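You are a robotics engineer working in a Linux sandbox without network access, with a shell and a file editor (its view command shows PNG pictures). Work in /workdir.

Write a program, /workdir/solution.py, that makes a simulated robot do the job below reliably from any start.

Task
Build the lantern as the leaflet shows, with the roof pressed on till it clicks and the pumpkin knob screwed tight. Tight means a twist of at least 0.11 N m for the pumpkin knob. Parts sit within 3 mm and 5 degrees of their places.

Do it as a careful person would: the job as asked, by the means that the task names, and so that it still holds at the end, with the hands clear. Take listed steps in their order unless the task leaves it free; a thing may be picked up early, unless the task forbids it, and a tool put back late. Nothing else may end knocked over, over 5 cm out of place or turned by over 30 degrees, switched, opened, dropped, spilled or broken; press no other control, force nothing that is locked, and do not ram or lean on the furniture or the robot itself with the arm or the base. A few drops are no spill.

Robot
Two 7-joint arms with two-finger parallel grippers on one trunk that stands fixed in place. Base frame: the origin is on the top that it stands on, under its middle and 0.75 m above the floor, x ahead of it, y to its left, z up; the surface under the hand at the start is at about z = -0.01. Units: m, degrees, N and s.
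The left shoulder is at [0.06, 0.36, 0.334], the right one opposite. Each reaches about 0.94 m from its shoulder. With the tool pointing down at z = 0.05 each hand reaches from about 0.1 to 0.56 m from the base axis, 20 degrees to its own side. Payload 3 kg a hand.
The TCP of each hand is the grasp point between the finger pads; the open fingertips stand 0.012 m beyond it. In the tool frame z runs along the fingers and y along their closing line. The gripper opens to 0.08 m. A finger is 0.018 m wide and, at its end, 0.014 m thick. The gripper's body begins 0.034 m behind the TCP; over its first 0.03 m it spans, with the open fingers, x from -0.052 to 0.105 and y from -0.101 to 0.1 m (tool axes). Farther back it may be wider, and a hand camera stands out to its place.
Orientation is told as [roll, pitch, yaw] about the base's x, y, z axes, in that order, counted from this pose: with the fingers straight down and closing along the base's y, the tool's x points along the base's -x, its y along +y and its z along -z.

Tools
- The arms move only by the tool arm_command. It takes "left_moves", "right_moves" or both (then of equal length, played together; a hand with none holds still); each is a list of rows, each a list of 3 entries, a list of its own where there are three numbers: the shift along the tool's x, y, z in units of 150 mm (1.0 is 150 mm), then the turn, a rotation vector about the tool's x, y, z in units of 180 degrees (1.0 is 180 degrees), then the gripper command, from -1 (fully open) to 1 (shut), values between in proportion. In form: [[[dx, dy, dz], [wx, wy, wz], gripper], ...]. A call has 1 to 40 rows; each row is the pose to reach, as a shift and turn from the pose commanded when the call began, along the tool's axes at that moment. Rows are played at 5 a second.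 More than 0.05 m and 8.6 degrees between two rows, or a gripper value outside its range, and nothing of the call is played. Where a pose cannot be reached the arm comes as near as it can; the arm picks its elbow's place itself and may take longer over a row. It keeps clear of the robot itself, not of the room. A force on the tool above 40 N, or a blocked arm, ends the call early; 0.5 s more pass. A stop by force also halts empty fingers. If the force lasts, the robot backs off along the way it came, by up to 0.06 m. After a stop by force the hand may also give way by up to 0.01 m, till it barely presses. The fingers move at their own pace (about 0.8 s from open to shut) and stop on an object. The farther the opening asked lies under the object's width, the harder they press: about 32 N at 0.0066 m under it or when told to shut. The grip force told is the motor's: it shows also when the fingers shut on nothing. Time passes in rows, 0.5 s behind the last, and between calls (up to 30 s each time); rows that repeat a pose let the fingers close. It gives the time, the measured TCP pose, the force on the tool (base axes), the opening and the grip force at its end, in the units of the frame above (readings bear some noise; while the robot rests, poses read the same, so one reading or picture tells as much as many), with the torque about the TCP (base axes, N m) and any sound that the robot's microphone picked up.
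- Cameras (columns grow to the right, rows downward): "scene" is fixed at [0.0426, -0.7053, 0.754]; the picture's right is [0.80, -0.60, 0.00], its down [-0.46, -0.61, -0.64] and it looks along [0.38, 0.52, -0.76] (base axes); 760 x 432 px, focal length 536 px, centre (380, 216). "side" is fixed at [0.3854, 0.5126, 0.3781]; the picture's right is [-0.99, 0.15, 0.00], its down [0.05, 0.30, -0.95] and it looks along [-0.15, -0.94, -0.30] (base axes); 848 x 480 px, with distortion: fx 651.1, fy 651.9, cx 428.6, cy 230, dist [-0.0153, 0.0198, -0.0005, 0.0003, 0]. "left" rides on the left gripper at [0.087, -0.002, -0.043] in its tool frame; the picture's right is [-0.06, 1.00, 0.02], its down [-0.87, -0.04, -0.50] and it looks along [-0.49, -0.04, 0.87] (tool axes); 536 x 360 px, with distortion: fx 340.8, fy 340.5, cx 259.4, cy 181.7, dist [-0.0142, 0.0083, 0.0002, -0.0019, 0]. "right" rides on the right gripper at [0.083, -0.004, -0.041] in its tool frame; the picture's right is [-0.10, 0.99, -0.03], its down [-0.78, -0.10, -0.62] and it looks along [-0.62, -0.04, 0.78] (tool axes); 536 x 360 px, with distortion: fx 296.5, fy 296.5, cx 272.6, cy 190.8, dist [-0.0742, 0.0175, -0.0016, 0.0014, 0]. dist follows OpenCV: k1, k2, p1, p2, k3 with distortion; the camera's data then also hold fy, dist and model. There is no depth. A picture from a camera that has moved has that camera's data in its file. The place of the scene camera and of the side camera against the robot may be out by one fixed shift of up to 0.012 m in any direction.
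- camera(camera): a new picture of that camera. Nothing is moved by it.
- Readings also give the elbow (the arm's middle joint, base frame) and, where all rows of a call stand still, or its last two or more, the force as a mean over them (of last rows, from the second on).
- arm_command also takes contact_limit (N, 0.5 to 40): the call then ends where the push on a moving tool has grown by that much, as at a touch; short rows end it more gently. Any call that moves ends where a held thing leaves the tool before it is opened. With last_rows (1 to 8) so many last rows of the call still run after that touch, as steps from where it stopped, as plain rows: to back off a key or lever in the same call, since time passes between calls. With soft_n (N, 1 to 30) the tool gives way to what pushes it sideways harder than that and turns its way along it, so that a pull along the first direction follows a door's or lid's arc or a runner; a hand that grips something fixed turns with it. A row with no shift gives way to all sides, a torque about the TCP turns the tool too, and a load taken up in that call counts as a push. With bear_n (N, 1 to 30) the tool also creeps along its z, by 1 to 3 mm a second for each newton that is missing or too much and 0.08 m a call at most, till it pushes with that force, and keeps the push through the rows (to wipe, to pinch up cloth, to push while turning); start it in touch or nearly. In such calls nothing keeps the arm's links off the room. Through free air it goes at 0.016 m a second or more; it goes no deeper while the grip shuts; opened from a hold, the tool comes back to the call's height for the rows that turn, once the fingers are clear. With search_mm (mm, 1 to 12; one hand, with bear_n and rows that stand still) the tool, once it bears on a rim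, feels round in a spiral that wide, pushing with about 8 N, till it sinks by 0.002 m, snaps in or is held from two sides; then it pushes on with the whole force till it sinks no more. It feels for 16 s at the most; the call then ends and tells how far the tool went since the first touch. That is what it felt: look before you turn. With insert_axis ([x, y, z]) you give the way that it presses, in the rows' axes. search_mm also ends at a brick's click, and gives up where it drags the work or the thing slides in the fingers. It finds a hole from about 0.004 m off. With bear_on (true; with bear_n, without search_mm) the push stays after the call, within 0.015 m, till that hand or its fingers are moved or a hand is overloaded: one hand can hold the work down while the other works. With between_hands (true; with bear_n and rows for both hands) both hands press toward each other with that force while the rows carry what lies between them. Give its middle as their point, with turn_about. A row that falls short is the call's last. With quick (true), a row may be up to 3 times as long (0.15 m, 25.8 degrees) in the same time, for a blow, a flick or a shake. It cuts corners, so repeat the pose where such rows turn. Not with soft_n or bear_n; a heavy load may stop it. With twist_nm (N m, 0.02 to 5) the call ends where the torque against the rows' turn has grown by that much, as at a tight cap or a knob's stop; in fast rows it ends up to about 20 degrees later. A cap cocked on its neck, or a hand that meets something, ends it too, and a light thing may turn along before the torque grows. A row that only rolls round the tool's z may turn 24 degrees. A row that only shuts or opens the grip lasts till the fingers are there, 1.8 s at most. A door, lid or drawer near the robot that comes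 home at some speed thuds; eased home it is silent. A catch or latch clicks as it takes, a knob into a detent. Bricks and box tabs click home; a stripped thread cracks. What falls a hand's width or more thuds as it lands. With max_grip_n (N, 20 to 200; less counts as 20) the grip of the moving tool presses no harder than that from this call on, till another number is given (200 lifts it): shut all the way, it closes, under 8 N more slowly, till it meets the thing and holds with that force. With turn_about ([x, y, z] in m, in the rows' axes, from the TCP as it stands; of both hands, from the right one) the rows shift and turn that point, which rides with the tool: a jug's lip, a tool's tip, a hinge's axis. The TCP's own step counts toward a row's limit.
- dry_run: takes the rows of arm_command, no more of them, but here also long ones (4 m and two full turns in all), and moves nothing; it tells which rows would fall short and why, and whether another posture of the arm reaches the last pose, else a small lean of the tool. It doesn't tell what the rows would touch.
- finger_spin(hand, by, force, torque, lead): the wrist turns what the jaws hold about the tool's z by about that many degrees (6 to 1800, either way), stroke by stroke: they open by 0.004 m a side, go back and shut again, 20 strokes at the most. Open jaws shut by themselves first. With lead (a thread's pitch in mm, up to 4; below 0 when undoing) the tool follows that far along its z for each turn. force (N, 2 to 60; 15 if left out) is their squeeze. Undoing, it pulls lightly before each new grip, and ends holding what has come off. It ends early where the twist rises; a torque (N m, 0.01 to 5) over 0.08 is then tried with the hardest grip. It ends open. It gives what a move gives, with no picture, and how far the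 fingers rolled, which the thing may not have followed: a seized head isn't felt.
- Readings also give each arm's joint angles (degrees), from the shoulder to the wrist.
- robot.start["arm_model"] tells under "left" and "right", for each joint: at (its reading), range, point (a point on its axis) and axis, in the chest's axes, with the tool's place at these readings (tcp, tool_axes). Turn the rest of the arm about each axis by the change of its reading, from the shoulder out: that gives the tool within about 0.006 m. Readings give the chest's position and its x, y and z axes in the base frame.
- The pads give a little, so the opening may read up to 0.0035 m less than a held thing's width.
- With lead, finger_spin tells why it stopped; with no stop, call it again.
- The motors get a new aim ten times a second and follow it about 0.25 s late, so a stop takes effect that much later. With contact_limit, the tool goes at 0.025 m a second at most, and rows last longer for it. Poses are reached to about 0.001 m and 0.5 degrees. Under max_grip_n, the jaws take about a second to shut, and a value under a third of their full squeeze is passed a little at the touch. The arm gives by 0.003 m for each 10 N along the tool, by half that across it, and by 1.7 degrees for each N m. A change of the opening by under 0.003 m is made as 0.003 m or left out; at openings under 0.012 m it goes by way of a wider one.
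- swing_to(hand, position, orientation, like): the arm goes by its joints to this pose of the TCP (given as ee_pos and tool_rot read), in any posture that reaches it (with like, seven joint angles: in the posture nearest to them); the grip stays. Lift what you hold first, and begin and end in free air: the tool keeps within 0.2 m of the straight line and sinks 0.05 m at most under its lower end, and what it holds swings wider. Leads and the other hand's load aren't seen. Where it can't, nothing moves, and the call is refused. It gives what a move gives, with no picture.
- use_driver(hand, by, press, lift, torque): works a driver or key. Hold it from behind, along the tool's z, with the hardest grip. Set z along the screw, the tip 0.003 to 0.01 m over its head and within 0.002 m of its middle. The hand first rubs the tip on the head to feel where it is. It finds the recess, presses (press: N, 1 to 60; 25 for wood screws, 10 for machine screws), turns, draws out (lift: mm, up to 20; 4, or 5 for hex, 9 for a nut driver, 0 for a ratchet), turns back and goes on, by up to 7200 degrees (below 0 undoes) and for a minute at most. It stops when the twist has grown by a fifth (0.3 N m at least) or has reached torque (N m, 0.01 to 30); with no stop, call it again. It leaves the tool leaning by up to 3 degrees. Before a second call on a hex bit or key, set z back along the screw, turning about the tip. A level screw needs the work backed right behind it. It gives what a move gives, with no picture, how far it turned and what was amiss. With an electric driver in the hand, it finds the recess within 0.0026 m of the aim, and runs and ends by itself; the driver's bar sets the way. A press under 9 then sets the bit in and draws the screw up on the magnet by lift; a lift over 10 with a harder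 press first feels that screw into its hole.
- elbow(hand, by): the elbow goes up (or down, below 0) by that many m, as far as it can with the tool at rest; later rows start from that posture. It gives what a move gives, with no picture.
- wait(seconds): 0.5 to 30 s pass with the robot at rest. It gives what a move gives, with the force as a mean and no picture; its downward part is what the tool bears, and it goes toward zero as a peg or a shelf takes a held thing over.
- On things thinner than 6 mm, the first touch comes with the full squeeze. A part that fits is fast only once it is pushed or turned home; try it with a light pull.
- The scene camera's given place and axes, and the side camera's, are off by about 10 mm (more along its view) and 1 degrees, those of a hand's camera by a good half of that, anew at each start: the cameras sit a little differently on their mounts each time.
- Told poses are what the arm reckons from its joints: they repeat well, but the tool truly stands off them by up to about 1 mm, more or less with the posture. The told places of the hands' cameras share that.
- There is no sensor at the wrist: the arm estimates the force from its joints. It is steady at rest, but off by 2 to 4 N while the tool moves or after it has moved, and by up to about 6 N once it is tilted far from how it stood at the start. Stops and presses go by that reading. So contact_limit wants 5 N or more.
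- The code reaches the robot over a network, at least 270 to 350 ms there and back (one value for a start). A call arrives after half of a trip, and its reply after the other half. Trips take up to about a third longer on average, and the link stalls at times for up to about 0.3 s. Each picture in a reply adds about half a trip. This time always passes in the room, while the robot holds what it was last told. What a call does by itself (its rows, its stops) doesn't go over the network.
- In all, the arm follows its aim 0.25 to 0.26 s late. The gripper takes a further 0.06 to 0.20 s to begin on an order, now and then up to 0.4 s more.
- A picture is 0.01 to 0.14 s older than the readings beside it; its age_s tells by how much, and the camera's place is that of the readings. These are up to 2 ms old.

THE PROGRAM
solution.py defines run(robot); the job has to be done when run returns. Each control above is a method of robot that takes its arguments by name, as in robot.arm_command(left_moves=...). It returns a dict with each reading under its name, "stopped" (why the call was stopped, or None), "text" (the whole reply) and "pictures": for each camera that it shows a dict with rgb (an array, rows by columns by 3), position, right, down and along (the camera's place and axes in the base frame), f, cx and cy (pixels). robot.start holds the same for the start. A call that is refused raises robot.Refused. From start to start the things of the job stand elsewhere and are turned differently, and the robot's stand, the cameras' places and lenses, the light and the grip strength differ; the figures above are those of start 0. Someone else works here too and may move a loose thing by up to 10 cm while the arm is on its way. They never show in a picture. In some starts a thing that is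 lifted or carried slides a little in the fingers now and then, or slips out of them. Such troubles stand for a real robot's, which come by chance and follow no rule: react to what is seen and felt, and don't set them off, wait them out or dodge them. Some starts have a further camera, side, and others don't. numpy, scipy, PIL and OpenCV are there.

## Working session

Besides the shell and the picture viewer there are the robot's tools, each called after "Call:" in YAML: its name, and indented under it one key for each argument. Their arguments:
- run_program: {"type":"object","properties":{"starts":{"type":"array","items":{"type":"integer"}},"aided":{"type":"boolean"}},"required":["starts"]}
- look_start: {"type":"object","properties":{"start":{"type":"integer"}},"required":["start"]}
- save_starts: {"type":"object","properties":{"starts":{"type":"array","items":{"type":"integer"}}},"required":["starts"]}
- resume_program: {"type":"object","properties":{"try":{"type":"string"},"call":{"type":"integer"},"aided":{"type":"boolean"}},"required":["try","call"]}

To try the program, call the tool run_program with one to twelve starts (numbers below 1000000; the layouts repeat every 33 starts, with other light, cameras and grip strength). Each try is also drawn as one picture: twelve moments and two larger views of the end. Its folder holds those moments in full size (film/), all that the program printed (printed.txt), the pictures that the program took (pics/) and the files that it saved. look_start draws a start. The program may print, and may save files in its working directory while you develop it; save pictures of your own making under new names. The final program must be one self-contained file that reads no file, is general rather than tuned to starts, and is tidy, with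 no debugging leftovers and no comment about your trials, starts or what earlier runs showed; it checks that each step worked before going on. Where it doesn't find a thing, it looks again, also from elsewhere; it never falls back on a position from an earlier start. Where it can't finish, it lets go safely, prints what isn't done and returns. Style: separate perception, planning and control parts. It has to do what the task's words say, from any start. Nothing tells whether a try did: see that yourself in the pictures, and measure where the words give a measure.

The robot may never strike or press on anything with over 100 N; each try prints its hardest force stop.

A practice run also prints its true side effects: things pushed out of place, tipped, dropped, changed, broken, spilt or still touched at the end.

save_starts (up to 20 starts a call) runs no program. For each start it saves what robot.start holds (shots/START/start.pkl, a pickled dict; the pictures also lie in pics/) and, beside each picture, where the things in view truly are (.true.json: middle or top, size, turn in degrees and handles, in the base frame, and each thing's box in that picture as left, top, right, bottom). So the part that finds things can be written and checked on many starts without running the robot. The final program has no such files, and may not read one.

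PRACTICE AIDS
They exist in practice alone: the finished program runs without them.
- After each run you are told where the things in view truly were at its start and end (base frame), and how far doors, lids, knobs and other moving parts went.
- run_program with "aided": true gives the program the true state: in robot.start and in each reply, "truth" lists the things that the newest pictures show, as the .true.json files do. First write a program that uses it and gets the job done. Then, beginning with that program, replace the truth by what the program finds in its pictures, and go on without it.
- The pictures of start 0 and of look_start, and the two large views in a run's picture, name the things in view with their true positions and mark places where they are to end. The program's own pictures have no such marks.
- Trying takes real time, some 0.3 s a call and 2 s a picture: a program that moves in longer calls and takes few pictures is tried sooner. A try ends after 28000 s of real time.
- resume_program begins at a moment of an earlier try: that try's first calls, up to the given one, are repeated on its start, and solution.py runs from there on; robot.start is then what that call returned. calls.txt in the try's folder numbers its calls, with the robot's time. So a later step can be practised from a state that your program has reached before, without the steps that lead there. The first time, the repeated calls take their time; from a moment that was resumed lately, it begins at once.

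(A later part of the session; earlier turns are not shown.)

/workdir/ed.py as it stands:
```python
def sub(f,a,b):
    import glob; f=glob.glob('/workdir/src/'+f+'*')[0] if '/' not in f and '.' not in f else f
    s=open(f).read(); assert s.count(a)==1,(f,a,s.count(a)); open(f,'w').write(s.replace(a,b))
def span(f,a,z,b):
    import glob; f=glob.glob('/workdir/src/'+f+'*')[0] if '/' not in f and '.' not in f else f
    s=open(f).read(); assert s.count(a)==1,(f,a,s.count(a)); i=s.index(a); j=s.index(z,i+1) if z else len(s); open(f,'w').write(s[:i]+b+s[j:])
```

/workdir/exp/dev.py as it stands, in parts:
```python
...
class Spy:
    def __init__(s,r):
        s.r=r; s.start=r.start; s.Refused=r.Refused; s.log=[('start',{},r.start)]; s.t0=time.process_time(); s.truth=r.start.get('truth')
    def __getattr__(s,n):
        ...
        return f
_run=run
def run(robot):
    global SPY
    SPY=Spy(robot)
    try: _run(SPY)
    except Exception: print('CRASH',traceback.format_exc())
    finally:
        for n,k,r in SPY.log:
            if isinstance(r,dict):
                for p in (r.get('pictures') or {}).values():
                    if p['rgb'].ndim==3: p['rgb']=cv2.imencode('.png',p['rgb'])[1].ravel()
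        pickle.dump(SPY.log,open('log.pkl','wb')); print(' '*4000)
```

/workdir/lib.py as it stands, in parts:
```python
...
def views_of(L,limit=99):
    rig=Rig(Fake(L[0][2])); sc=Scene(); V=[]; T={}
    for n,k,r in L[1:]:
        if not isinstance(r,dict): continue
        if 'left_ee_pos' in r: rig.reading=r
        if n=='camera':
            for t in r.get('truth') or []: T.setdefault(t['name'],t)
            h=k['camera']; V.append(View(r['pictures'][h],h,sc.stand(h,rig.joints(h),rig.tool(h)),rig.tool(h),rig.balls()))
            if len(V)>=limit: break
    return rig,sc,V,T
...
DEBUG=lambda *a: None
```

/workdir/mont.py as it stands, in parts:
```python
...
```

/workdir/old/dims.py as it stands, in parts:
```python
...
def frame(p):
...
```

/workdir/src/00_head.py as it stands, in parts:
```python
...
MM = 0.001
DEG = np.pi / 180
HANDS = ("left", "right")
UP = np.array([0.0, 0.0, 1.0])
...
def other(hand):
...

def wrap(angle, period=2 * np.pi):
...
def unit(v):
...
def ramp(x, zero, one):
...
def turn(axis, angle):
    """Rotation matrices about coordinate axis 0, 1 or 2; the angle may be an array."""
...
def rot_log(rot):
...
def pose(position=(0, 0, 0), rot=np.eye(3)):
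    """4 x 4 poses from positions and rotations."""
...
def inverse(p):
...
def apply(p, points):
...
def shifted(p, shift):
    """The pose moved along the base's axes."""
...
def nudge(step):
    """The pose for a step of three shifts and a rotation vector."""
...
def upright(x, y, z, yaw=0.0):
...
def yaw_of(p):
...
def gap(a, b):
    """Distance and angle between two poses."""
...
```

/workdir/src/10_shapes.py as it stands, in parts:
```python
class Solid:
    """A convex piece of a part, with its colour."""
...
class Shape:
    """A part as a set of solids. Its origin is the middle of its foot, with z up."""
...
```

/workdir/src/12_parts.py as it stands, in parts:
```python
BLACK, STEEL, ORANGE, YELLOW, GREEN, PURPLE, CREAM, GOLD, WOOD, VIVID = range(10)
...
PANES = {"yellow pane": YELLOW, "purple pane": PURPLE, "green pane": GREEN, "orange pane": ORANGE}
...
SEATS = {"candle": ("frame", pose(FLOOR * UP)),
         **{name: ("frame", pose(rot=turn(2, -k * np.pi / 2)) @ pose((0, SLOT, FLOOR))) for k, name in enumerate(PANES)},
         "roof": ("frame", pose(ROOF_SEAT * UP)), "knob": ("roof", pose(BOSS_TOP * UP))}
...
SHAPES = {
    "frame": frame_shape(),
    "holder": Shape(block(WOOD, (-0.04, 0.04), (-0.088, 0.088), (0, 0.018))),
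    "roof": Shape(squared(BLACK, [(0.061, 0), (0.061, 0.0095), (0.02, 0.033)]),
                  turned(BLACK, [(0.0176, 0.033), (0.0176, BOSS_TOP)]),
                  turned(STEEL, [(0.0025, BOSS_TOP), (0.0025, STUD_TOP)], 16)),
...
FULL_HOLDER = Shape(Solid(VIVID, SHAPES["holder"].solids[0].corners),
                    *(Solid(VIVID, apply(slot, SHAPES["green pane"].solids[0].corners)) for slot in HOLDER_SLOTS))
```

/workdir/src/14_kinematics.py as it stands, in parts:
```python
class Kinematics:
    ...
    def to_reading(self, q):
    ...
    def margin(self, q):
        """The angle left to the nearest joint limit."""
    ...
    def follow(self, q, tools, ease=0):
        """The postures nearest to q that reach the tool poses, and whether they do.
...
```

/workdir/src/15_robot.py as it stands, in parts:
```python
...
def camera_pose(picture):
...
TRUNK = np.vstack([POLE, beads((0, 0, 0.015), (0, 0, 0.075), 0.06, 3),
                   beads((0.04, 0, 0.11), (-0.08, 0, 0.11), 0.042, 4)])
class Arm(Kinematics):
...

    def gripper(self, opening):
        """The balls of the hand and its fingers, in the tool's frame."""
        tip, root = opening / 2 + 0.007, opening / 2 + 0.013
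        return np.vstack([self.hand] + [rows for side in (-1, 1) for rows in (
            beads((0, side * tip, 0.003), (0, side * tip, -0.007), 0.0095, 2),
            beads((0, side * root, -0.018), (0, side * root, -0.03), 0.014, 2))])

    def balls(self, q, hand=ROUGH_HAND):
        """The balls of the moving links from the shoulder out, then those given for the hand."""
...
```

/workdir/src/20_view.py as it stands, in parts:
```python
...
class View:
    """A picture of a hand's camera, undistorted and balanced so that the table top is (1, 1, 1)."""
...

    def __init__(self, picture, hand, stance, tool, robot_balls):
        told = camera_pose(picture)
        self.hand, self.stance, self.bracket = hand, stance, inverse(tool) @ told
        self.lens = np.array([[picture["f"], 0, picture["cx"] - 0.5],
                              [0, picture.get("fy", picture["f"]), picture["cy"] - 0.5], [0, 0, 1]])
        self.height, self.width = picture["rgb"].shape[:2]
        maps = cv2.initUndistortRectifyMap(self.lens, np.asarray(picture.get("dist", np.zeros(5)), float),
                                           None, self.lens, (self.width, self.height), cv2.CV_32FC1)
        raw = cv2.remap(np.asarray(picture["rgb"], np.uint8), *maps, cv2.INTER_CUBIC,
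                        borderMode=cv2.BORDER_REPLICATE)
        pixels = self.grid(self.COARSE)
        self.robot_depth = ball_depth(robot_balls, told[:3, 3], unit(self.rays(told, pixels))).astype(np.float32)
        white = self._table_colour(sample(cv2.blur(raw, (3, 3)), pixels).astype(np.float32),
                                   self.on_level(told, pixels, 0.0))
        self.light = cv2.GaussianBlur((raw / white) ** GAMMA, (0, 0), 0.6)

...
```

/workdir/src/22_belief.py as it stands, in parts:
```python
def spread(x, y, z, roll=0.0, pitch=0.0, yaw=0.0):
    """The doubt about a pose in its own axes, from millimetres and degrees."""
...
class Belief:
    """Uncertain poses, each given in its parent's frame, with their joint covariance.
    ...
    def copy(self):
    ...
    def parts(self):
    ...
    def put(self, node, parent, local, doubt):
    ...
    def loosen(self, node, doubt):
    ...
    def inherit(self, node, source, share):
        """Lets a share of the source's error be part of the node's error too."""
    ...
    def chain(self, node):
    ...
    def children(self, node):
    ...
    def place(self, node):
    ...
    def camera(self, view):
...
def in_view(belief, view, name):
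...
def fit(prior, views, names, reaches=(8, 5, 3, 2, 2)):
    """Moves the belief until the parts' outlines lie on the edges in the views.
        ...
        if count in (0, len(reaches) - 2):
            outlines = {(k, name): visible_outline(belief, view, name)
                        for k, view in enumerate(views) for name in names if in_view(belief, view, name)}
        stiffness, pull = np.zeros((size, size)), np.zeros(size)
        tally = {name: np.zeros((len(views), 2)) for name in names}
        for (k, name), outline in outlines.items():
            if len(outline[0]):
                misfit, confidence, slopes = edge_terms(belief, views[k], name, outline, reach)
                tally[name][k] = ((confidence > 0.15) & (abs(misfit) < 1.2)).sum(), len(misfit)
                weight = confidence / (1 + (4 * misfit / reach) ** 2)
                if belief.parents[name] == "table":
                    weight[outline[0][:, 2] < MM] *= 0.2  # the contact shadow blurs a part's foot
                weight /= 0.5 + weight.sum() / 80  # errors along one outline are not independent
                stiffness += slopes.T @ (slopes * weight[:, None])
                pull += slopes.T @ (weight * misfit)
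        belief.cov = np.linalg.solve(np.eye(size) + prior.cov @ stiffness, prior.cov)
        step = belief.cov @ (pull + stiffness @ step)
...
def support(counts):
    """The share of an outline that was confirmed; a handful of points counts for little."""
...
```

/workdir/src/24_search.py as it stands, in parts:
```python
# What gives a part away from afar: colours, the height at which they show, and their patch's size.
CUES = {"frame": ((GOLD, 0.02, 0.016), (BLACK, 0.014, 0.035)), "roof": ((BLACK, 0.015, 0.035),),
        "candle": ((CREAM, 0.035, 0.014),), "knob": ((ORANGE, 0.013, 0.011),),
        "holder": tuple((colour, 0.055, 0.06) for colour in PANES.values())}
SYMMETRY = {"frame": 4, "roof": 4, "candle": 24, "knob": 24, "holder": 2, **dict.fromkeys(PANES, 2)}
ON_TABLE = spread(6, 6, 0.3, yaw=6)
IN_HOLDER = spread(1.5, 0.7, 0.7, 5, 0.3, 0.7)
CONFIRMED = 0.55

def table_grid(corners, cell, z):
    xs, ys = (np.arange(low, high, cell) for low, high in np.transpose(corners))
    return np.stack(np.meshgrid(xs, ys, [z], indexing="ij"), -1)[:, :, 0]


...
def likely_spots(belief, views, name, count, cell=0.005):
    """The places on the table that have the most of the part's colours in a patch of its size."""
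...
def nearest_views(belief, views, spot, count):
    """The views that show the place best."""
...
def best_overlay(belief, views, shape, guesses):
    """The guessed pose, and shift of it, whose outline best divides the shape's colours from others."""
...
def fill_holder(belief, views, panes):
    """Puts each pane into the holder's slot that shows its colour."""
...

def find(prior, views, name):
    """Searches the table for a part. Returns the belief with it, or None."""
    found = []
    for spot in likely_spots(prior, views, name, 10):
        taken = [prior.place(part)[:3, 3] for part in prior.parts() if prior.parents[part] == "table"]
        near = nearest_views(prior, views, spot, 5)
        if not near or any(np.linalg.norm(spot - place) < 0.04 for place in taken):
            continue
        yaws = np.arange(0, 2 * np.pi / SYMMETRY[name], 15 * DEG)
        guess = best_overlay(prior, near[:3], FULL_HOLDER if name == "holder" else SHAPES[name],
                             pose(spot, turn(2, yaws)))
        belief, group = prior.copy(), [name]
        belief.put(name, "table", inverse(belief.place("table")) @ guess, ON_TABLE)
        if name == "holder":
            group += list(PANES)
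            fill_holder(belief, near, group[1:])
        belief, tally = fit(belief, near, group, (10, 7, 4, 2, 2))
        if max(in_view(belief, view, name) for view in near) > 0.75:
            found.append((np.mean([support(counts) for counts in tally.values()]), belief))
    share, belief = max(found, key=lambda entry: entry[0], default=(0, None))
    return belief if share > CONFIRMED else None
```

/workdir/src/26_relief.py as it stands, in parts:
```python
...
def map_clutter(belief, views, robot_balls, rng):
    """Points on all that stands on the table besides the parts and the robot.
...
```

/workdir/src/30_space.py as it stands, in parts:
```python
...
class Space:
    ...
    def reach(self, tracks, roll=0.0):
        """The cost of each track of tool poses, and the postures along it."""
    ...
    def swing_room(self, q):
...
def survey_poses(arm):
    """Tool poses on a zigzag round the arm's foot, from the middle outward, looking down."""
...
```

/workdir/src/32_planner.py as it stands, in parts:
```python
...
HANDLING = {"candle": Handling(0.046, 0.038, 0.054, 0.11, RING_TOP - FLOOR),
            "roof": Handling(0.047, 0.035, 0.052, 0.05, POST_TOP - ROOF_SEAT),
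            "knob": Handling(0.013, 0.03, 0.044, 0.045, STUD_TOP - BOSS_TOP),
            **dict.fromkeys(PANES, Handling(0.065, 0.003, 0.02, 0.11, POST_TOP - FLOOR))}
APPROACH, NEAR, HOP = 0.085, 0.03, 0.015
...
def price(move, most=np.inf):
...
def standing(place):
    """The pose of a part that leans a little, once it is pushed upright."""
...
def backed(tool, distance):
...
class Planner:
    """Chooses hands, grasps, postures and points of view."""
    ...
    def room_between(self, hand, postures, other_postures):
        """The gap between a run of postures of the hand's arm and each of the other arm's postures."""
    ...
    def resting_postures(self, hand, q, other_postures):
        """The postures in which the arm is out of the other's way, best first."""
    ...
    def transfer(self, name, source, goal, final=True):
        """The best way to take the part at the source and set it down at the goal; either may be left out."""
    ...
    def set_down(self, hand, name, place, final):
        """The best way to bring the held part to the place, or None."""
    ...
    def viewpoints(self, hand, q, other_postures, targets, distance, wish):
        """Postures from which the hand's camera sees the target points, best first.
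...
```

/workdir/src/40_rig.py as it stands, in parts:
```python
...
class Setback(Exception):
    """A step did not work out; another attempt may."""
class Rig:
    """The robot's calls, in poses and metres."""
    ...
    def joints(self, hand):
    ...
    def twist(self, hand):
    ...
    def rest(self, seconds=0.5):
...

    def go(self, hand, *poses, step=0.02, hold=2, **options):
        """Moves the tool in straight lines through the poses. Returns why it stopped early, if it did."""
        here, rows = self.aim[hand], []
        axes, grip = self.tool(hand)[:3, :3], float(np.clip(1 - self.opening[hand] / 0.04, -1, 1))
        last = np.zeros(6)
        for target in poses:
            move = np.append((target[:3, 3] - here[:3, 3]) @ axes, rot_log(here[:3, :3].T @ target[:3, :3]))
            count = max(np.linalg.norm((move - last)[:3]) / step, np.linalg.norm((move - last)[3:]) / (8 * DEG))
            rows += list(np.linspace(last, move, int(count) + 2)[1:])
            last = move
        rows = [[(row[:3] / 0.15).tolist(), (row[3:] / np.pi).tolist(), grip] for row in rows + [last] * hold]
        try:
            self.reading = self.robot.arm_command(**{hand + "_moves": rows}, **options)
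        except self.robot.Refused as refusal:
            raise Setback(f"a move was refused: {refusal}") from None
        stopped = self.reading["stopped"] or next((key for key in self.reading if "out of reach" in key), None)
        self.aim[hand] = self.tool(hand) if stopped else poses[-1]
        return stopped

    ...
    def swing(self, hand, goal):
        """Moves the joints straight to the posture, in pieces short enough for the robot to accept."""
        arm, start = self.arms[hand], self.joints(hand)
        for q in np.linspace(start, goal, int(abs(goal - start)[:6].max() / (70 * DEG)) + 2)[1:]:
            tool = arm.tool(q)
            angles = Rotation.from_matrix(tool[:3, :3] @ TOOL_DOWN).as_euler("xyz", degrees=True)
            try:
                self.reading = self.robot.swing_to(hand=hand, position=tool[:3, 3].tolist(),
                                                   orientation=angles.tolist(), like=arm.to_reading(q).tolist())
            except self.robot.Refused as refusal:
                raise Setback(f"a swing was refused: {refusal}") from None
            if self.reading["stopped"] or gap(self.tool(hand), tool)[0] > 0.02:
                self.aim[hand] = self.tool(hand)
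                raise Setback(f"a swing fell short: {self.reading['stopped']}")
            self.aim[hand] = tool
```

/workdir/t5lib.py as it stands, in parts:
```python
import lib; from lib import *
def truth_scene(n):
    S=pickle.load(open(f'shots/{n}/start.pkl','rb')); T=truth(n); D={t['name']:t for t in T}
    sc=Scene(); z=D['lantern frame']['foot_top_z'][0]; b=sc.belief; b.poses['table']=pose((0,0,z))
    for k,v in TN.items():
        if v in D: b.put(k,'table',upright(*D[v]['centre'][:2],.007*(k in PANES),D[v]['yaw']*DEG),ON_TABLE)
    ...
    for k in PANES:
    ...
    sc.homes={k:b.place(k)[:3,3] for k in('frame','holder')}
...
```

```bash
cd /workdir && cat > src/28_scene.py <<'E'
class Scene:
    """What is known about the table: where the parts are and what else stands there."""

    STANCE = spread(0.5, 0.5, 0.5, 0.08, 0.08, 0.08)
    SLIP = spread(2, 0.1, 2, 0.2, 3, 0.2)
    SEATED = spread(0.5, 0.5, 3, 0.7, 0.7, 0.5)

    def __init__(self):
        self.belief, self.stances, self.serial = Belief(), {}, itertools.count()
        self.clutter, self.homes = np.zeros((0, 3)), {}
        self.belief.put("table", None, pose((0, 0, -0.005)), spread(0, 0, 8))
        for hand in HANDS:
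            self.belief.put(hand, None, pose(), spread(4, 4, 5, 0.5, 0.5, 0.5))

    def level(self):
        return self.belief.place("table")[2, 3]

    def seat(self, name):
        return self.belief.place(SEATS[name][0]) @ SEATS[name][1]

    def base_of(self, name):
        """The thing on the table that carries the part, or the part itself."""
        return self.belief.chain(name)[1]

    def held(self, hand):
        """The part in this hand, if any."""
        holds = hand in self.stances and self.belief.parents.get("grip") == self.stances[hand][0]
        return self.belief.children("grip")[0] if holds else None

    def grasp(self, name):
        """The tool's pose in the frame of the part that it holds."""
        return inverse(self.belief.poses["grip"] @ self.belief.poses[name])

    def stand(self, hand, q, told):
        """Notes a hand's posture. The error of its told pose changes as far as the posture does."""
        belief, node = self.belief, next(self.serial)
        if hand in self.stances:
            old, old_q, old_told = self.stances[hand]
            share = np.exp(-np.linalg.norm(q - old_q) / (200 * DEG) - 0.01)
            error = inverse(old_told) @ belief.poses[old]
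            kept = nudge(share * np.append(error[:3, 3], rot_log(error[:3, :3])))
            belief.put(node, None, told @ kept, self.STANCE * np.sqrt(1 - share ** 2))
            belief.inherit(node, old, share)
            belief.parents = {child: node if parent == old else parent for child, parent in belief.parents.items()}
        else:
            belief.put(node, None, told, self.STANCE)
        self.stances[hand] = node, q, told
        return node

    def take(self, hand, name, grasp):
        self.belief.put("grip", self.stances[hand][0], pose(), self.SLIP)
        self.belief.put(name, "grip", inverse(grasp), spread(0.2, 0.2, 0.2, yaw=5 * (name == "roof")))

    def leave(self, name, parent, local):
        """Notes that the held part now stands on the table or in another part."""
        self.belief.put(name, parent, local, on_table(name) if parent == "table" else self.SEATED)
        self.belief.drop("grip")

    def unsettle(self, name, scale=1.0):
        """Allows for the part to have slipped in the fingers or to have been nudged."""
        parent = self.belief.parents[name]
        if parent == "grip":
            self.belief.loosen("grip", scale * self.SLIP)
            self.belief.loosen(name, scale * spread(0, 0, 0, yaw=4 * (name == "roof")))
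        else:
            self.belief.loosen(self.base_of(name), scale * 0.3 * on_table(self.base_of(name)))
            if parent != "table":
                self.belief.loosen(name, min(scale, 1) * (IN_HOLDER if parent == "holder" else self.SEATED))

    def update(self, views, names):
        """Takes in the views. Returns those of the named parts that they do not confirm."""
        for scale, reaches in ((0, (12, 8, 5, 3, 2, 2)), (3, (30, 22, 15, 10, 6, 3, 2, 2))):
            for name in names:
                self.unsettle(name, scale)
            belief, tally = fit(self.belief, views, self.belief.parts(), reaches)
            confirmed = [part for part, counts in tally.items() if support(counts) > CONFIRMED]
            DEBUG("update", views, belief, tally, names)
            if set(names) <= set(confirmed):
                break
        if any(counts[:, 1].sum() > 20 for part, counts in tally.items() if part not in confirmed):
            belief = fit(self.belief, views, confirmed, reaches)[0]
        self.belief = belief
        return [name for name in names if name not in confirmed]

    def search(self, views, name):
        """Looks for a part anywhere on the table."""
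        belief = find(self.belief, views, name)
        if belief:
            self.belief, self.homes[name] = belief, belief.place(name)[:3, 3]
        return belief is not None

    def forget_old_stances(self):
        current = [stance[0] for stance in self.stances.values()]
        for node in [node for node in self.belief.poses if isinstance(node, int) and node not in current]:
            self.belief.drop(node)

    def obstacles(self, without=()):
        """Points on everything, but for the given nodes and what they carry."""
        belief = self.belief
        return np.vstack([self.clutter] + [apply(belief.place(part), SHAPES[part].skin) for part in belief.parts()
                                           if not set(belief.chain(part)) & set(without)])


E
python3 - <<'E'
from ed import *
sub('24','ON_TABLE = spread(6, 6, 0.3, yaw=6)\n','')
sub('24','def table_grid','''def on_table(name):
    return spread(6, 6, 0.2, yaw=6 * (SYMMETRY[name] < 24))


def table_grid''')
span('24','def find(prior',None,'''def group_of(belief, name):
    """The part with all that it carries: their names, and one shape for them."""
    if name not in belief.poses:
        return ([name, *PANES], FULL_HOLDER) if name == "holder" else ([name], SHAPES[name])
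    group, back = [part for part in belief.parts() if name in belief.chain(part)], inverse(belief.place(name))
    return group, Shape(*(Solid(solid.colour, apply(back @ belief.place(part), solid.corners))
                          for part in group for solid in SHAPES[part].solids))


def find(prior, views, name):
    """Searches the table for a part. Returns the belief with it, or None."""
    group, shape = group_of(prior, name)
    spots, yaws = likely_spots(prior, views, name, 10), np.arange(0, 2 * np.pi / SYMMETRY[name], 15 * DEG)
    if name in prior.poses and len(group) > 1:
        spots = prior.place(name)[:3, 3] + table_grid([(-0.1, -0.1), (0.11, 0.11)], 0.066, 0.0).reshape(-1, 3)
        yaws = yaw_of(prior.place(name)) + np.arange(-3, 4) * 15 * DEG
    taken, found = [prior.place(part)[:3, 3] for part in prior.children("table") if part != name], []
    for spot in spots:
        near = nearest_views(prior, views, spot, 5)
        if not near or any(np.linalg.norm(spot - place) < 0.03 for place in taken):
            continue
        guess = best_overlay(prior, near[:3], shape, pose(spot, turn(2, yaws)))
        belief = prior.copy()
        belief.put(name, "table", inverse(belief.place("table")) @ guess, on_table(name))
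        if name == "holder" and name not in prior.poses:
            fill_holder(belief, near, list(PANES))
        elif name == "holder":
            for pane in belief.children(name):
                belief.loosen(pane, IN_HOLDER)
        belief, tally = fit(belief, near, group, (10, 7, 4, 2, 2))
        if max(in_view(belief, view, name) for view in near) > 0.75:
            found.append((np.mean([support(counts) for counts in tally.values() if counts.any()] or [0]), belief))
    share, belief = max(found, key=lambda entry: entry[0], default=(0, None))
    DEBUG("find", name, [entry[0] for entry in found])
    return belief if share > CONFIRMED else None


''')
sub('22','(abs(misfit) < 1.2)','(abs(misfit) < 1.3)')
sub('20','''    def __init__(self, picture, hand, stance, tool, robot_balls):
        told = camera_pose(picture)
        self.hand, self.stance, self.bracket = hand, stance, inverse(tool) @ told''','''    def __init__(self, picture, hand, stance, bracket, robot_balls):
        told = camera_pose(picture)
        self.hand, self.stance, self.bracket = hand, stance, bracket''')
span('40','    def go(self','    def grip','''    def _rows(self, hand, poses, step, hold):
        here, axes = self.aim[hand], self.aim[hand][:3, :3]
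        rows, last, grip = [], np.zeros(6), float(np.clip(1 - self.opening[hand] / 0.04, -1, 1))
        for target in poses:
            move = np.append((target[:3, 3] - here[:3, 3]) @ axes, rot_log(axes.T @ target[:3, :3]))
            count = max(np.linalg.norm((move - last)[:3]) / step, np.linalg.norm((move - last)[3:]) / (8 * DEG))
            rows += list(np.linspace(last, move, int(count) + 2)[1:])
            last = move
        return {hand + "_moves": [[(row[:3] / 0.15).tolist(), (row[3:] / np.pi).tolist(), grip]
                                  for row in rows + [last] * hold]}

    def _call(self, control, **arguments):
        try:
            return control(**arguments)
        except self.robot.Refused as refusal:
            raise Setback(f"the robot refused: {refusal}") from None

    def can_go(self, hand, *poses):
        reply = self._call(self.robot.dry_run, **self._rows(hand, poses, 0.02, 0))
        return not any("fall short" in key for key in reply)

    def go(self, hand, *poses, step=0.012, hold=1, **options):
        """Moves the tool in straight lines through the poses. Returns why it stopped early, if it did."""
        self.reading = self._call(self.robot.arm_command, **self._rows(hand, poses, step, hold), **options)
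        stopped = self.reading["stopped"] or next((key for key in self.reading if "out of reach" in key), None)
        self.aim[hand] = self.tool(hand) if stopped else poses[-1]
        return stopped

''')
span('40','            try:\n                self.reading = self.robot.swing_to','            if self.reading["stopped"] or gap','''            self.reading = self._call(self.robot.swing_to, hand=hand, position=tool[:3, 3].tolist(),
                                      orientation=angles.tolist(), like=arm.to_reading(q).tolist())
''')
sub('t5lib.py','def truth_scene','ON_TABLE=on_table("frame")\ndef truth_scene')
sub('lib.py',"V.append(View(r['pictures'][h],h,sc.stand(h,rig.joints(h),rig.tool(h)),rig.tool(h),rig.balls()))","p=r['pictures'][h]; B=rig.arms[h].bracket; V.append(View(p,h,sc.stand(h,rig.joints(h),camera_pose(p)@inverse(B)),B,rig.balls()))")
E
cat > src/42_mover.py <<'E'
class Mover:
    """Brings the arms from posture to posture, clear of the things and of each other."""

    def __init__(self, rig, scene, planner):
        self.rig, self.scene, self.planner = rig, scene, planner
        self.rng = np.random.default_rng(0)

    def note(self, hand):
        self.scene.stand(hand, self.rig.joints(hand), self.rig.tool(hand))

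    def space(self, hand):
        for side in filter(self.scene.held, HANDS):
            self.note(side)
        return self.planner.space(hand, self.rig.width(hand), self.rig.joints(other(hand)))

    def draw_back(self, hand):
        """Takes the hand straight up or back, if that gives it more room."""
        rig, space, here = self.rig, self.space(hand), self.rig.aim[hand]
        ways = np.array([UP, unit(UP - here[:3, 2]), -here[:3, 2]])
        lengths = np.arange(13) * 0.01
        tools = shifted(here, ways[:, None] * lengths[:, None]).reshape(-1, 4, 4)
        q, reached = space.arm.follow(np.tile(rig.joints(hand), (len(tools), 1)), tools)
        room = space.swing_room(q).reshape(3, -1)
        fine = (reached & (space.arm.margin(q) > DEG) & (q[:, 3] < -30 * DEG)).reshape(3, -1)
        fine = np.cumprod(fine & (room > min(room[0, 0] - 0.004, 0.01)), axis=1) > 0
        best = np.where(fine, np.minimum(room, 0.03) - 0.02 * lengths, -1).argmax()
        if best % len(lengths):
            rig.go(hand, tools[best], hold=0)

    def _swing(self, hand, goal):
        if abs(goal - self.rig.joints(hand)).max() < DEG:
            return True
        self.draw_back(hand)
        route = self.space(hand).route(self.rig.joints(hand), goal, self.rng)
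        for stop in route or ():
            self.rig.swing(hand, stop)
        return route is not None

    def park(self, hand, other_postures):
        """Rests the arm where it leaves room for these postures of the other."""
        parks = self.planner.resting_postures(hand, self.rig.joints(hand), other_postures)
        return any(self._swing(hand, q) for q in parks[self.space(hand).swing_room(parks) > 0.015][:3])

    def travel(self, hand, postures):
        """Swings to the first of the postures, with the other arm clear of them all."""
        rig, neighbour = self.rig, other(hand)
        for attempt in range(3):
            if attempt == 2:
                self.park(hand, np.vstack([rig.joints(neighbour), self.planner.parks[neighbour]]))
            if attempt:
                clear = self.park(neighbour, np.vstack([postures, rig.joints(hand)]))
            else:
                clear = self.planner.room_between(hand, postures, rig.joints(neighbour)[None])[0] > 0.06
            if clear and self._swing(hand, postures[0]):
                return
        raise Setback(f"the {hand} arm finds no way")

    def visit(self, hand, postures):
        """Swings to the first of the postures to which there is a way, while the other arm stays."""
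        return any(self._swing(hand, q) for q in postures)


class Watcher:
    """Points the hands' cameras at things and passes the pictures on to the scene."""

    def __init__(self, mover):
        self.mover, self.rig, self.scene, self.planner = mover, mover.rig, mover.scene, mover.planner

    def views(self, *hands):
        rig, views = self.rig, []
        rig.rest()
        for hand in hands:
            picture, bracket = rig.picture(hand), rig.arms[hand].bracket
            stance = self.scene.stand(hand, rig.joints(hand), camera_pose(picture) @ inverse(bracket))
            views.append(View(picture, hand, stance, bracket, rig.balls()))
        return views

    def look(self, hands, *names):
        """Measures the parts afresh. Returns those that are not where they should be."""
        views = self.views(*hands)
        self.scene.forget_old_stances()
        return self.scene.update(views, names)

    def sweep(self):
        """Pictures of the whole table from above."""
        views = []
        for hand, order in (("right", 1), ("left", -1)):
            if not self.scene.held(hand):
                costs, postures = self.planner.space(hand, 0.08).reach(survey_poses(self.rig.arms[hand])[::order, None])
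                for track in postures[np.isfinite(costs)]:
                    self.mover.travel(hand, track)
                    views += self.views(hand)
        return views

    def survey(self):
        """Finds all parts and maps what else stands on the table."""
        scene, views = self.scene, self.sweep()
        missing = [name for name in CUES if name not in scene.belief.poses and not scene.search(views, name)]
        scene.update(views, [])
        bodies = np.vstack([TRUNK] + [arm.foot for arm in self.rig.arms.values()])
        scene.clutter = map_clutter(scene.belief, views, bodies, self.mover.rng)
        scene.forget_old_stances()
        if missing:
            raise Setback("not found: " + ", ".join(missing))

    def aim(self, hand, targets, distance, wish, other_postures=()):
        """Brings the hand's camera to where it sees the targets; the other arm stays. Tells whether it could."""
        others = np.array([*other_postures, self.rig.joints(other(hand))])
        return self.mover.visit(hand, self.planner.viewpoints(hand, self.rig.joints(hand), others, targets, distance, wish))

    def relocate(self, name):
        """Finds a thing again that has moved: from above its last place, from the sides, then everywhere."""
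        scene, rig, views, used = self.scene, self.rig, [], [-UP]
        last = scene.belief.place(name)[:3, 3]
        targets = last + turn(2, np.arange(4) * np.pi / 2) @ (0.05, 0, 0.05)
        hands = sorted((hand for hand in HANDS if not scene.held(hand)),
                       key=lambda hand: np.linalg.norm(rig.tool(hand)[:3, 3] - last))
        for hand in (hands[0], hands[0], hands[-1], hands[-1]):
            self.mover.park(other(hand), rig.joints(hand)[None])
            if self.aim(hand, targets, 0.36, lambda out: 6 * (1 - out[:, 2]) + 6 * ramp((out @ np.transpose(used)).max(1), 0.8, 1)):
                views += self.views(hand)
                used.append(unit(scene.belief.camera(views[-1])[:3, 3] - last))
                if len(views) > 1 and scene.search(views, name):
                    return
        if not scene.search(views + self.sweep(), name):
            raise Setback(f"the {name} is not to be found")


E
cat > src/44_builder.py <<'E'
def rim_of(name):
    """Points round the part's foot, in its frame."""
    half = SHAPES[name].high
    return np.array([(half[0], 0, 0), (-half[0], 0, 0), (0, half[1], 0), (0, -half[1], 0)])


def nearest_alike(name, place, now):
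    """Of the poses in which the part looks as it does in the place, the one nearest to its present pose."""
    spin = yaw_of(inverse(place) @ now)
    return place @ pose(rot=turn(2, spin - wrap(spin, 2 * np.pi / SYMMETRY[name]) * (SYMMETRY[name] < 24)))


class Builder:
    """The steps of the job."""

    RUN_UP = nudge(spread(6, 6, 0, 1.5, 1.5, 2))
    POISE, PROBE = 0.0025, 0.004

    def __init__(self, robot):
        self.rig, self.scene = Rig(robot), Scene()
        self.planner = Planner(self.rig.arms, self.scene)
        self.mover = Mover(self.rig, self.scene, self.planner)
        self.watcher = Watcher(self.mover)
        self.done = []

    def holding(self, hand, name):
        width = HANDLING[name].width
        return max(width - 0.005, 0.5 * width) < self.rig.width(hand) < width + 0.003

    def check_grip(self, hand, name):
        if not self.holding(hand, name):
            self.mover.note(hand)
            x, y = self.scene.belief.place(name)[:2, 3]
            self.scene.leave(name, "table", upright(x, y, 0))
            raise Setback(f"the {name} slipped out of the fingers")

    def confirm(self, hands, *names):
        """Looks at the parts; a thing that has moved is found again, and the step starts afresh."""
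        for name in self.watcher.look(hands, *names):
            if self.scene.belief.parents[name] != "grip":
                self.watcher.relocate(self.scene.base_of(name))
            raise Setback(f"the {name} was not where it had been")

    def seize(self, move):
        """Closes the fingers on a part, after two looks at it on the way in."""
        rig, scene, hand, name = self.rig, self.scene, move.hand, move.name
        rig.grip(hand, HANDLING[name].opening)
        planned = standing(scene.belief.place(name)) @ move.grasp
        self.mover.travel(hand, move.postures)
        for distance in (NEAR, 0):
            self.confirm([hand], name)
            tool = standing(scene.belief.place(name)) @ move.grasp
            if gap(tool, planned)[0] > 0.008:
                raise Setback(f"the {name} has shifted")
            around = pose((scene.belief.place(name) @ move.grasp)[:3, 3], tool[:3, :3])
            if distance and not rig.can_go(hand, backed(tool, distance), tool, shifted(tool, HOP * UP)):
                self.planner.refused[hand].append(planned)
                raise Setback(f"the {hand} hand cannot get at the {name} that way")
            if rig.go(hand, backed(around, distance), step=0.005, contact_limit=10):
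                rig.go(hand, backed(tool, APPROACH))
                self.planner.refused[hand].append(planned)
                raise Setback(f"the {hand} hand was stopped on its way to the {name}")
        if name in PANES:
            rig.go(hand, tool, step=0.003)
        rig.grip(hand, 0)
        if not self.holding(hand, name):
            rig.grip(hand, HANDLING[name].opening)
            rig.go(hand, backed(tool, APPROACH))
            raise Setback(f"the fingers missed the {name}")

    def pick(self, move):
        self.seize(move)
        self.scene.take(move.hand, move.name, move.grasp)
        raised = shifted(self.rig.aim[move.hand], HOP * UP)
        self.rig.go(move.hand, raised, backed(raised, APPROACH - HOP), step=0.008)
        self.check_grip(move.hand, move.name)

    def let_go(self, hand, name):
        self.rig.grip(hand, HANDLING[name].width + 0.013)
        raised = shifted(self.rig.aim[hand], HOP * UP)
        self.rig.go(hand, raised, backed(raised, 0.045))

    def drag(self, move):
        """Slides the frame or the holder over the table by a part that stands in it."""
        belief = self.scene.belief
        carrier, shift = self.scene.base_of(move.name), (move.place - standing(belief.place(move.name)))[:3, 3]
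        self.seize(move)
        start = self.rig.tool(move.hand)
        self.rig.go(move.hand, shifted(self.rig.aim[move.hand], shift), step=0.003, contact_limit=22)
        moved = (self.rig.tool(move.hand) - start)[:3, 3] * (1, 1, 0)
        self.scene.belief.poses[carrier] = shifted(self.scene.belief.poses[carrier], moved)
        for part in self.scene.belief.children(carrier):
            self.scene.unsettle(part)
        self.let_go(move.hand, move.name)
        self.confirm([move.hand], move.name)

    def put_aside(self, hand, name, spot):
        """Stands the held part on a free spot of the table."""
        move = self.planner.set_down(hand, name, spot, False)
        if move is None:
            raise Setback(f"the {name} cannot be set down")
        self.mover.travel(hand, move.postures)
        self.check_grip(hand, name)
        self.scene.unsettle(name)
        self.confirm([hand], name)
        tool = pose((*spot[:2, 3], self.scene.level()), move.place[:3, :3]) @ self.scene.grasp(name)
        self.rig.go(hand, shifted(tool, 0.02 * UP), shifted(tool, -0.5 * MM * UP), step=0.005, contact_limit=10)
        self.scene.leave(name, "table", pose((*spot[:2, 3], 0), move.place[:3, :3]))
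        self.let_go(hand, name)
        self.confirm([hand], name)

    def watch_joint(self, move):
        """Brings the other hand's camera to where it sees the part meet its seat from a second side."""
        mouth = shifted(move.place, (HANDLING[move.name].entry + self.POISE) * UP)
        tool, arm = mouth @ move.grasp, self.rig.arms[move.hand]
        own_side = unit(tool[:3, 0] * (1, 1, 0))
        poised = arm.follow(move.postures[-1:], tool[None])[0]
        rise = {"candle": 0.5, "roof": 0.25, "knob": 0.25}.get(move.name, 0.45)
        targets = apply(mouth, rim_of(move.name) * (0.5 if move.name == "roof" else 1))

        def wish(outward):
            return 4 * ramp(abs(outward @ own_side), 0.45, 1) + 5 * ramp(abs(outward[:, 2] - rise), 0.1, 0.6)

        postures = self.planner.viewpoints(other(move.hand), self.rig.joints(other(move.hand)),
                                           np.vstack([self.rig.joints(move.hand), move.postures, poised]), targets, 0.19, wish)
        return HANDS if self.mover.visit(other(move.hand), postures) else [move.hand]

    def misfit(self, name, height):
        """The motion that would take the held part to that height over its seat, and how far its rim is off sideways."""
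        now = self.scene.belief.place(name)
        goal = nearest_alike(name, shifted(self.scene.seat(name), height * UP), now)
        off = apply(goal, rim_of(name)) - apply(now, rim_of(name))
        return goal @ inverse(now), off

    def line_up(self, hand, name, eyes):
        """Poises the part just over its seat. Each try runs up the same way, so that the joints' friction repeats."""
        rig, height = self.rig, HANDLING[name].entry + self.POISE
        for attempt in range(7):
            motion, off = self.misfit(name, height + (0.004 if attempt == 0 else 0))
            DEBUG("misfit", name, off)
            if attempt > 1 and np.linalg.norm(off[:, :2], axis=1).max() < (0.16 + 0.03 * attempt) * MM and abs(off[:, 2]).max() < MM:
                return
            tool = motion @ rig.aim[hand]
            rig.go(hand, shifted(tool @ self.RUN_UP, 0.016 * UP), shifted(tool, 0.008 * UP), tool, step=0.005, hold=2)
            self.check_grip(hand, name)
            self.scene.unsettle(name, 0.1)
            self.confirm(eyes, name, SEATS[name][0])

    def enter(self, hand, name, eyes):
        """Lowers the part until it is a few millimetres into its seat."""
        rig, entry = self.rig, HANDLING[name].entry
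        for _ in range(6):
            self.line_up(hand, name, eyes)
            poised = rig.aim[hand]
            rig.go(hand, shifted(poised, self.misfit(name, entry - self.PROBE)[1][:, 2].mean() * UP), step=0.002, hold=2)
            self.check_grip(hand, name)
            self.scene.unsettle(name, 0.5)
            self.confirm(eyes, name, SEATS[name][0])
            DEBUG("depth", name, self.misfit(name, entry)[1])
            if self.misfit(name, entry)[1][:, 2].min() > 1.5 * MM:
                return
            rig.go(hand, shifted(poised, 0.004 * UP), step=0.004)
            self.scene.unsettle(name, 0.5)
            self.scene.unsettle(SEATS[name][0], 0.3)
            self.confirm(eyes, name, SEATS[name][0])
        raise Setback(f"the {name} does not go into its seat")

    def lower(self, hand, name):
        drop = self.misfit(name, 0.7 * MM)[1][:, 2].mean()
        self.rig.go(hand, shifted(self.rig.aim[hand], drop * UP), step=0.004, contact_limit=14)

    def press(self, hand, name):
        """Presses the roof on until it clicks."""
        rig = self.rig
        seated = shifted(rig.aim[hand], self.misfit(name, 0)[1][:, 2].mean() * UP)
        for depth in np.arange(0.002, 0.016, 0.002):
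            rig.go(hand, shifted(seated, -depth * UP), step=0.002, hold=2)
            if rig.reading.get("heard"):
                rig.go(hand, shifted(rig.aim[hand], 0.005 * UP), step=0.003)
                return
        rig.go(hand, seated)
        raise Setback("the roof did not click")

    def screw(self, hand, name, eyes):
        """Turns the knob on, stroke by stroke, until it resists."""
        rig, scene = self.rig, self.scene
        axis = pose(scene.belief.place(name)[:3, 3])

        def rolled(tool, angle):
            return axis @ pose(rot=turn(2, -angle)) @ inverse(axis) @ tool

        rig.go(hand, rolled(rig.aim[hand], 60 * DEG))
        middle = rolled(rig.aim[hand], -60 * DEG)
        for stroke in range(26):
            rig.grip(hand, 0.04)
            rig.go(hand, rolled(middle, -60 * DEG))
            free = rig.twist(hand)
            rig.grip(hand, 0)
            middle = shifted(middle, -UP * MM / 3)
            rig.go(hand, shifted(rolled(middle, 60 * DEG), -UP * MM * (stroke < 3)), hold=3)
            if stroke % 3 == 2:
                scene.unsettle(name)
                self.watcher.look(eyes)
                DEBUG("depth", name, self.misfit(name, 0)[1])
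            print("stroke", stroke, rig.twist(hand) - free)
            if stroke > 19:
                return

    def fit_held(self, hand, name):
        scene = self.scene
        move = self.planner.set_down(hand, name, scene.seat(name), True)
        if move is None:
            raise Setback(f"the {name} cannot be brought to its seat")
        self.mover.travel(hand, move.postures)
        eyes = self.watch_joint(move)
        self.check_grip(hand, name)
        scene.unsettle(name)
        scene.unsettle(SEATS[name][0], 0.2)
        self.confirm(eyes, name, SEATS[name][0])
        self.enter(hand, name, eyes)
        if name == "roof":
            self.press(hand, name)
        elif name == "knob":
            self.screw(hand, name, eyes)
        else:
            self.lower(hand, name)
        carrier, local = SEATS[name]
        scene.leave(name, carrier, local)
        self.let_go(hand, name)
        self.confirm(eyes, name)
        DEBUG("seated", name, self.misfit(name, 0)[1])
        if abs(self.misfit(name, 0)[1]).max() > 0.0025:
            raise Setback(f"the {name} is not seated")
        self.done.append(name)

    def advance(self, name):
        """Does the next thing that brings the part nearer to its seat."""
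        scene, planner = self.scene, self.planner
        hand = next(filter(scene.held, HANDS), None)
        if hand:
            return self.fit_held(hand, name)
        shove = planner.shove(name)
        if shove:
            return self.drag(shove)
        move = planner.transfer(name, standing(scene.belief.place(name)), scene.seat(name))
        relay = planner.relay(name) if price(move) > 4 and name not in PANES else None
        DEBUG("plan", name, move, relay)
        if price(relay) + 1 < price(move):
            self.pick(relay)
            return self.put_aside(relay.hand, name, relay.place)
        if move is None:
            raise Setback(f"neither hand can get the {name} to its seat")
        return self.pick(move)

    def build(self):
        for hand in HANDS:
            tool = self.rig.aim[hand]
            self.rig.go(hand, shifted(tool, max(0.42 - tool[2, 3], 0) * UP), step=0.03)
        self.watcher.survey()
        for name in SEATS:
            setbacks = 0
            while name not in self.done:
                DEBUG("step", name, self)
                try:
                    self.advance(name)
                except Setback as setback:
                    print("Setback:", setback)
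                    setbacks += 1
                    if setbacks > 2 or "slipped" in str(setback):
                        return


def run(robot):
    builder = Builder(robot)
    builder.build()
    print("Done:", builder.done)
E
python3 - <<'E'
from ed import *
s=open('src/24_search.py').read()
sub('24','''CUES = {"frame": ((GOLD, 0.02, 0.016), (BLACK, 0.014, 0.035)), "roof": ((BLACK, 0.015, 0.035),),
        "candle": ((CREAM, 0.035, 0.014),), "knob": ((ORANGE, 0.013, 0.011),),
        "holder": tuple((colour, 0.055, 0.06) for colour in PANES.values())}''','''CUES = {"frame": ((GOLD, 0.02, 0.016), (BLACK, 0.014, 0.035)),
        "holder": tuple((colour, 0.055, 0.06) for colour in PANES.values()),
        "roof": ((BLACK, 0.015, 0.035),), "candle": ((CREAM, 0.035, 0.014),), "knob": ((ORANGE, 0.013, 0.011),)}''')
sub('exp/dev.py','_run=run','''def DEBUG(kind,*a):
    n=len(SPY.log)-1
    if kind=='update':
        views,b,tally,names=a
        print('  update',' '.join('%s%s=%s'%('*'*(p in names),p.split()[0],'+'.join('%d/%d'%tuple(c) for c in (t if len(t)<3 else [t.sum(0)]))) for p,t in tally.items() if t[:,1].sum()>10 or p in names))
        SPY.fits.append((n,b.poses,b.parents,[(v.hand,v.stance) for v in views]))
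    elif kind=='find': print('  find',a[0],np.sort(a[1])[::-1][:4].round(2))
    elif kind=='plan': print('  PLAN',a[0],[m and (m.hand,round(float(m.cost),1),(m.postures[-1]/DEG).round().astype(int).tolist()) for m in a[1:]])
    elif kind=='step':
        print('STEP',a[0],'at',n,'cpu %.0f'%(time.process_time()-SPY.t0)); s=a[1].scene
        SPY.states.append((n,a[0],dict(poses=dict(s.belief.poses),parents=dict(s.belief.parents),cov=s.belief.cov.copy(),stances=dict(s.stances),clutter=s.clutter,homes=dict(s.homes),done=list(a[1].done))))
    else: print('  '+kind,*[(x/MM).round(2).tolist() if isinstance(x,np.ndarray) else x for x in a])
_run=run''')
sub('exp/dev.py','s.t0=time','s.fits=[]; s.states=[]; s.t0=time')
sub('exp/dev.py',"pickle.dump(SPY.log,open('log.pkl','wb'));","pickle.dump(SPY.log,open('log.pkl','wb')); pickle.dump((SPY.fits,SPY.states),open('fits.pkl','wb'));")
sub('exp/dev.py',"cv2.imencode('.png',p['rgb'])","cv2.imencode('.jpg',p['rgb'],[cv2.IMWRITE_JPEG_QUALITY,95,cv2.IMWRITE_JPEG_SAMPLING_FACTOR,cv2.IMWRITE_JPEG_SAMPLING_FACTOR_444])")
E
./mk exp/dev.py; df -h /workdir | tail -1
```

```text
/dev/vda        252G  2.0G   80G   3% /
```

Call:
run_program:
  starts: [2]
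  aided: true

```text
start 2: the program ran to its end; ended at 503 s after 308 calls; force stops 0; side effects: none; picture: runs/018_start2/film.png
truly, at the start (base frame, m): lantern frame middle [0.328, -0.143, 0.039], turned -30.0 degrees; battery candle middle [0.143, -0.075, 0.028], turned 46.0 degrees; orange pane middle [0.27, 0.025, 0.037], turned 84.0 degrees; green pane middle [0.366, 0.015, 0.037], turned 84.0 degrees; purple pane middle [0.407, 0.01, 0.037], turned -96.0 degrees; yellow pane middle [0.316, 0.02, 0.037], turned -96.0 degrees; lantern roof middle [0.332, -0.311, 0.024], turned -100.0 degrees; pumpkin knob middle [0.176, -0.197, 0.007], turned 163.0 degrees; lantern leaflet middle [0.593, -0.085, 0.125], turned -77.0 degrees; skeleton arm middle [0.316, -0.529, 0.088], turned -84.0 degrees; skeleton leaflet middle [0.527, -0.667, 0.125], turned -79.0 degrees; thumb knob middle [0.417, 0.125, 0.012], turned 98.0 degrees; limb holder middle [0.272, -0.537, 0.028], turned -84.0 degrees; pane holder middle [0.341, 0.018, 0.002], turned -96.0 degrees; sweet dish middle [0.435, 0.253, 0.007], turned 97.0 degrees; green spider leg middle [0.337, 0.211, 0.025], turned -84.0 degrees
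truly, at the end (base frame, m): lantern frame middle [0.328, -0.143, 0.039], turned -30.0 degrees; battery candle middle [0.328, -0.144, 0.042], turned -147.0 degrees; orange pane middle [0.305, -0.185, 0.045], turned 151.0 degrees; green pane middle [0.37, -0.167, 0.045], turned 60.0 degrees; purple pane middle [0.352, -0.102, 0.045], turned 151.0 degrees; yellow pane middle [0.287, -0.12, 0.045], turned -120.0 degrees; lantern roof middle [0.332, -0.31, 0.024], turned -100.0 degrees; pumpkin knob middle [0.176, -0.197, 0.007], turned 163.0 degrees; skeleton arm middle [0.316, -0.529, 0.088], turned -84.0 degrees; limb holder middle [0.272, -0.537, 0.028], turned -84.0 degrees; lantern leaflet middle [0.593, -0.085, 0.125], turned -77.0 degrees; pane holder middle [0.341, 0.018, 0.002], turned -96.0 degrees; skeleton leaflet middle [0.527, -0.667, 0.125], turned -79.0 degrees; vertebra middle [0.141, -0.666, -0.002], turned -134.0 degrees; thumb knob middle [0.417, 0.125, 0.012], turned 98.0 degrees; stone tomb middle [0.245, -0.749, 0.082], turned -105.0 degrees
```

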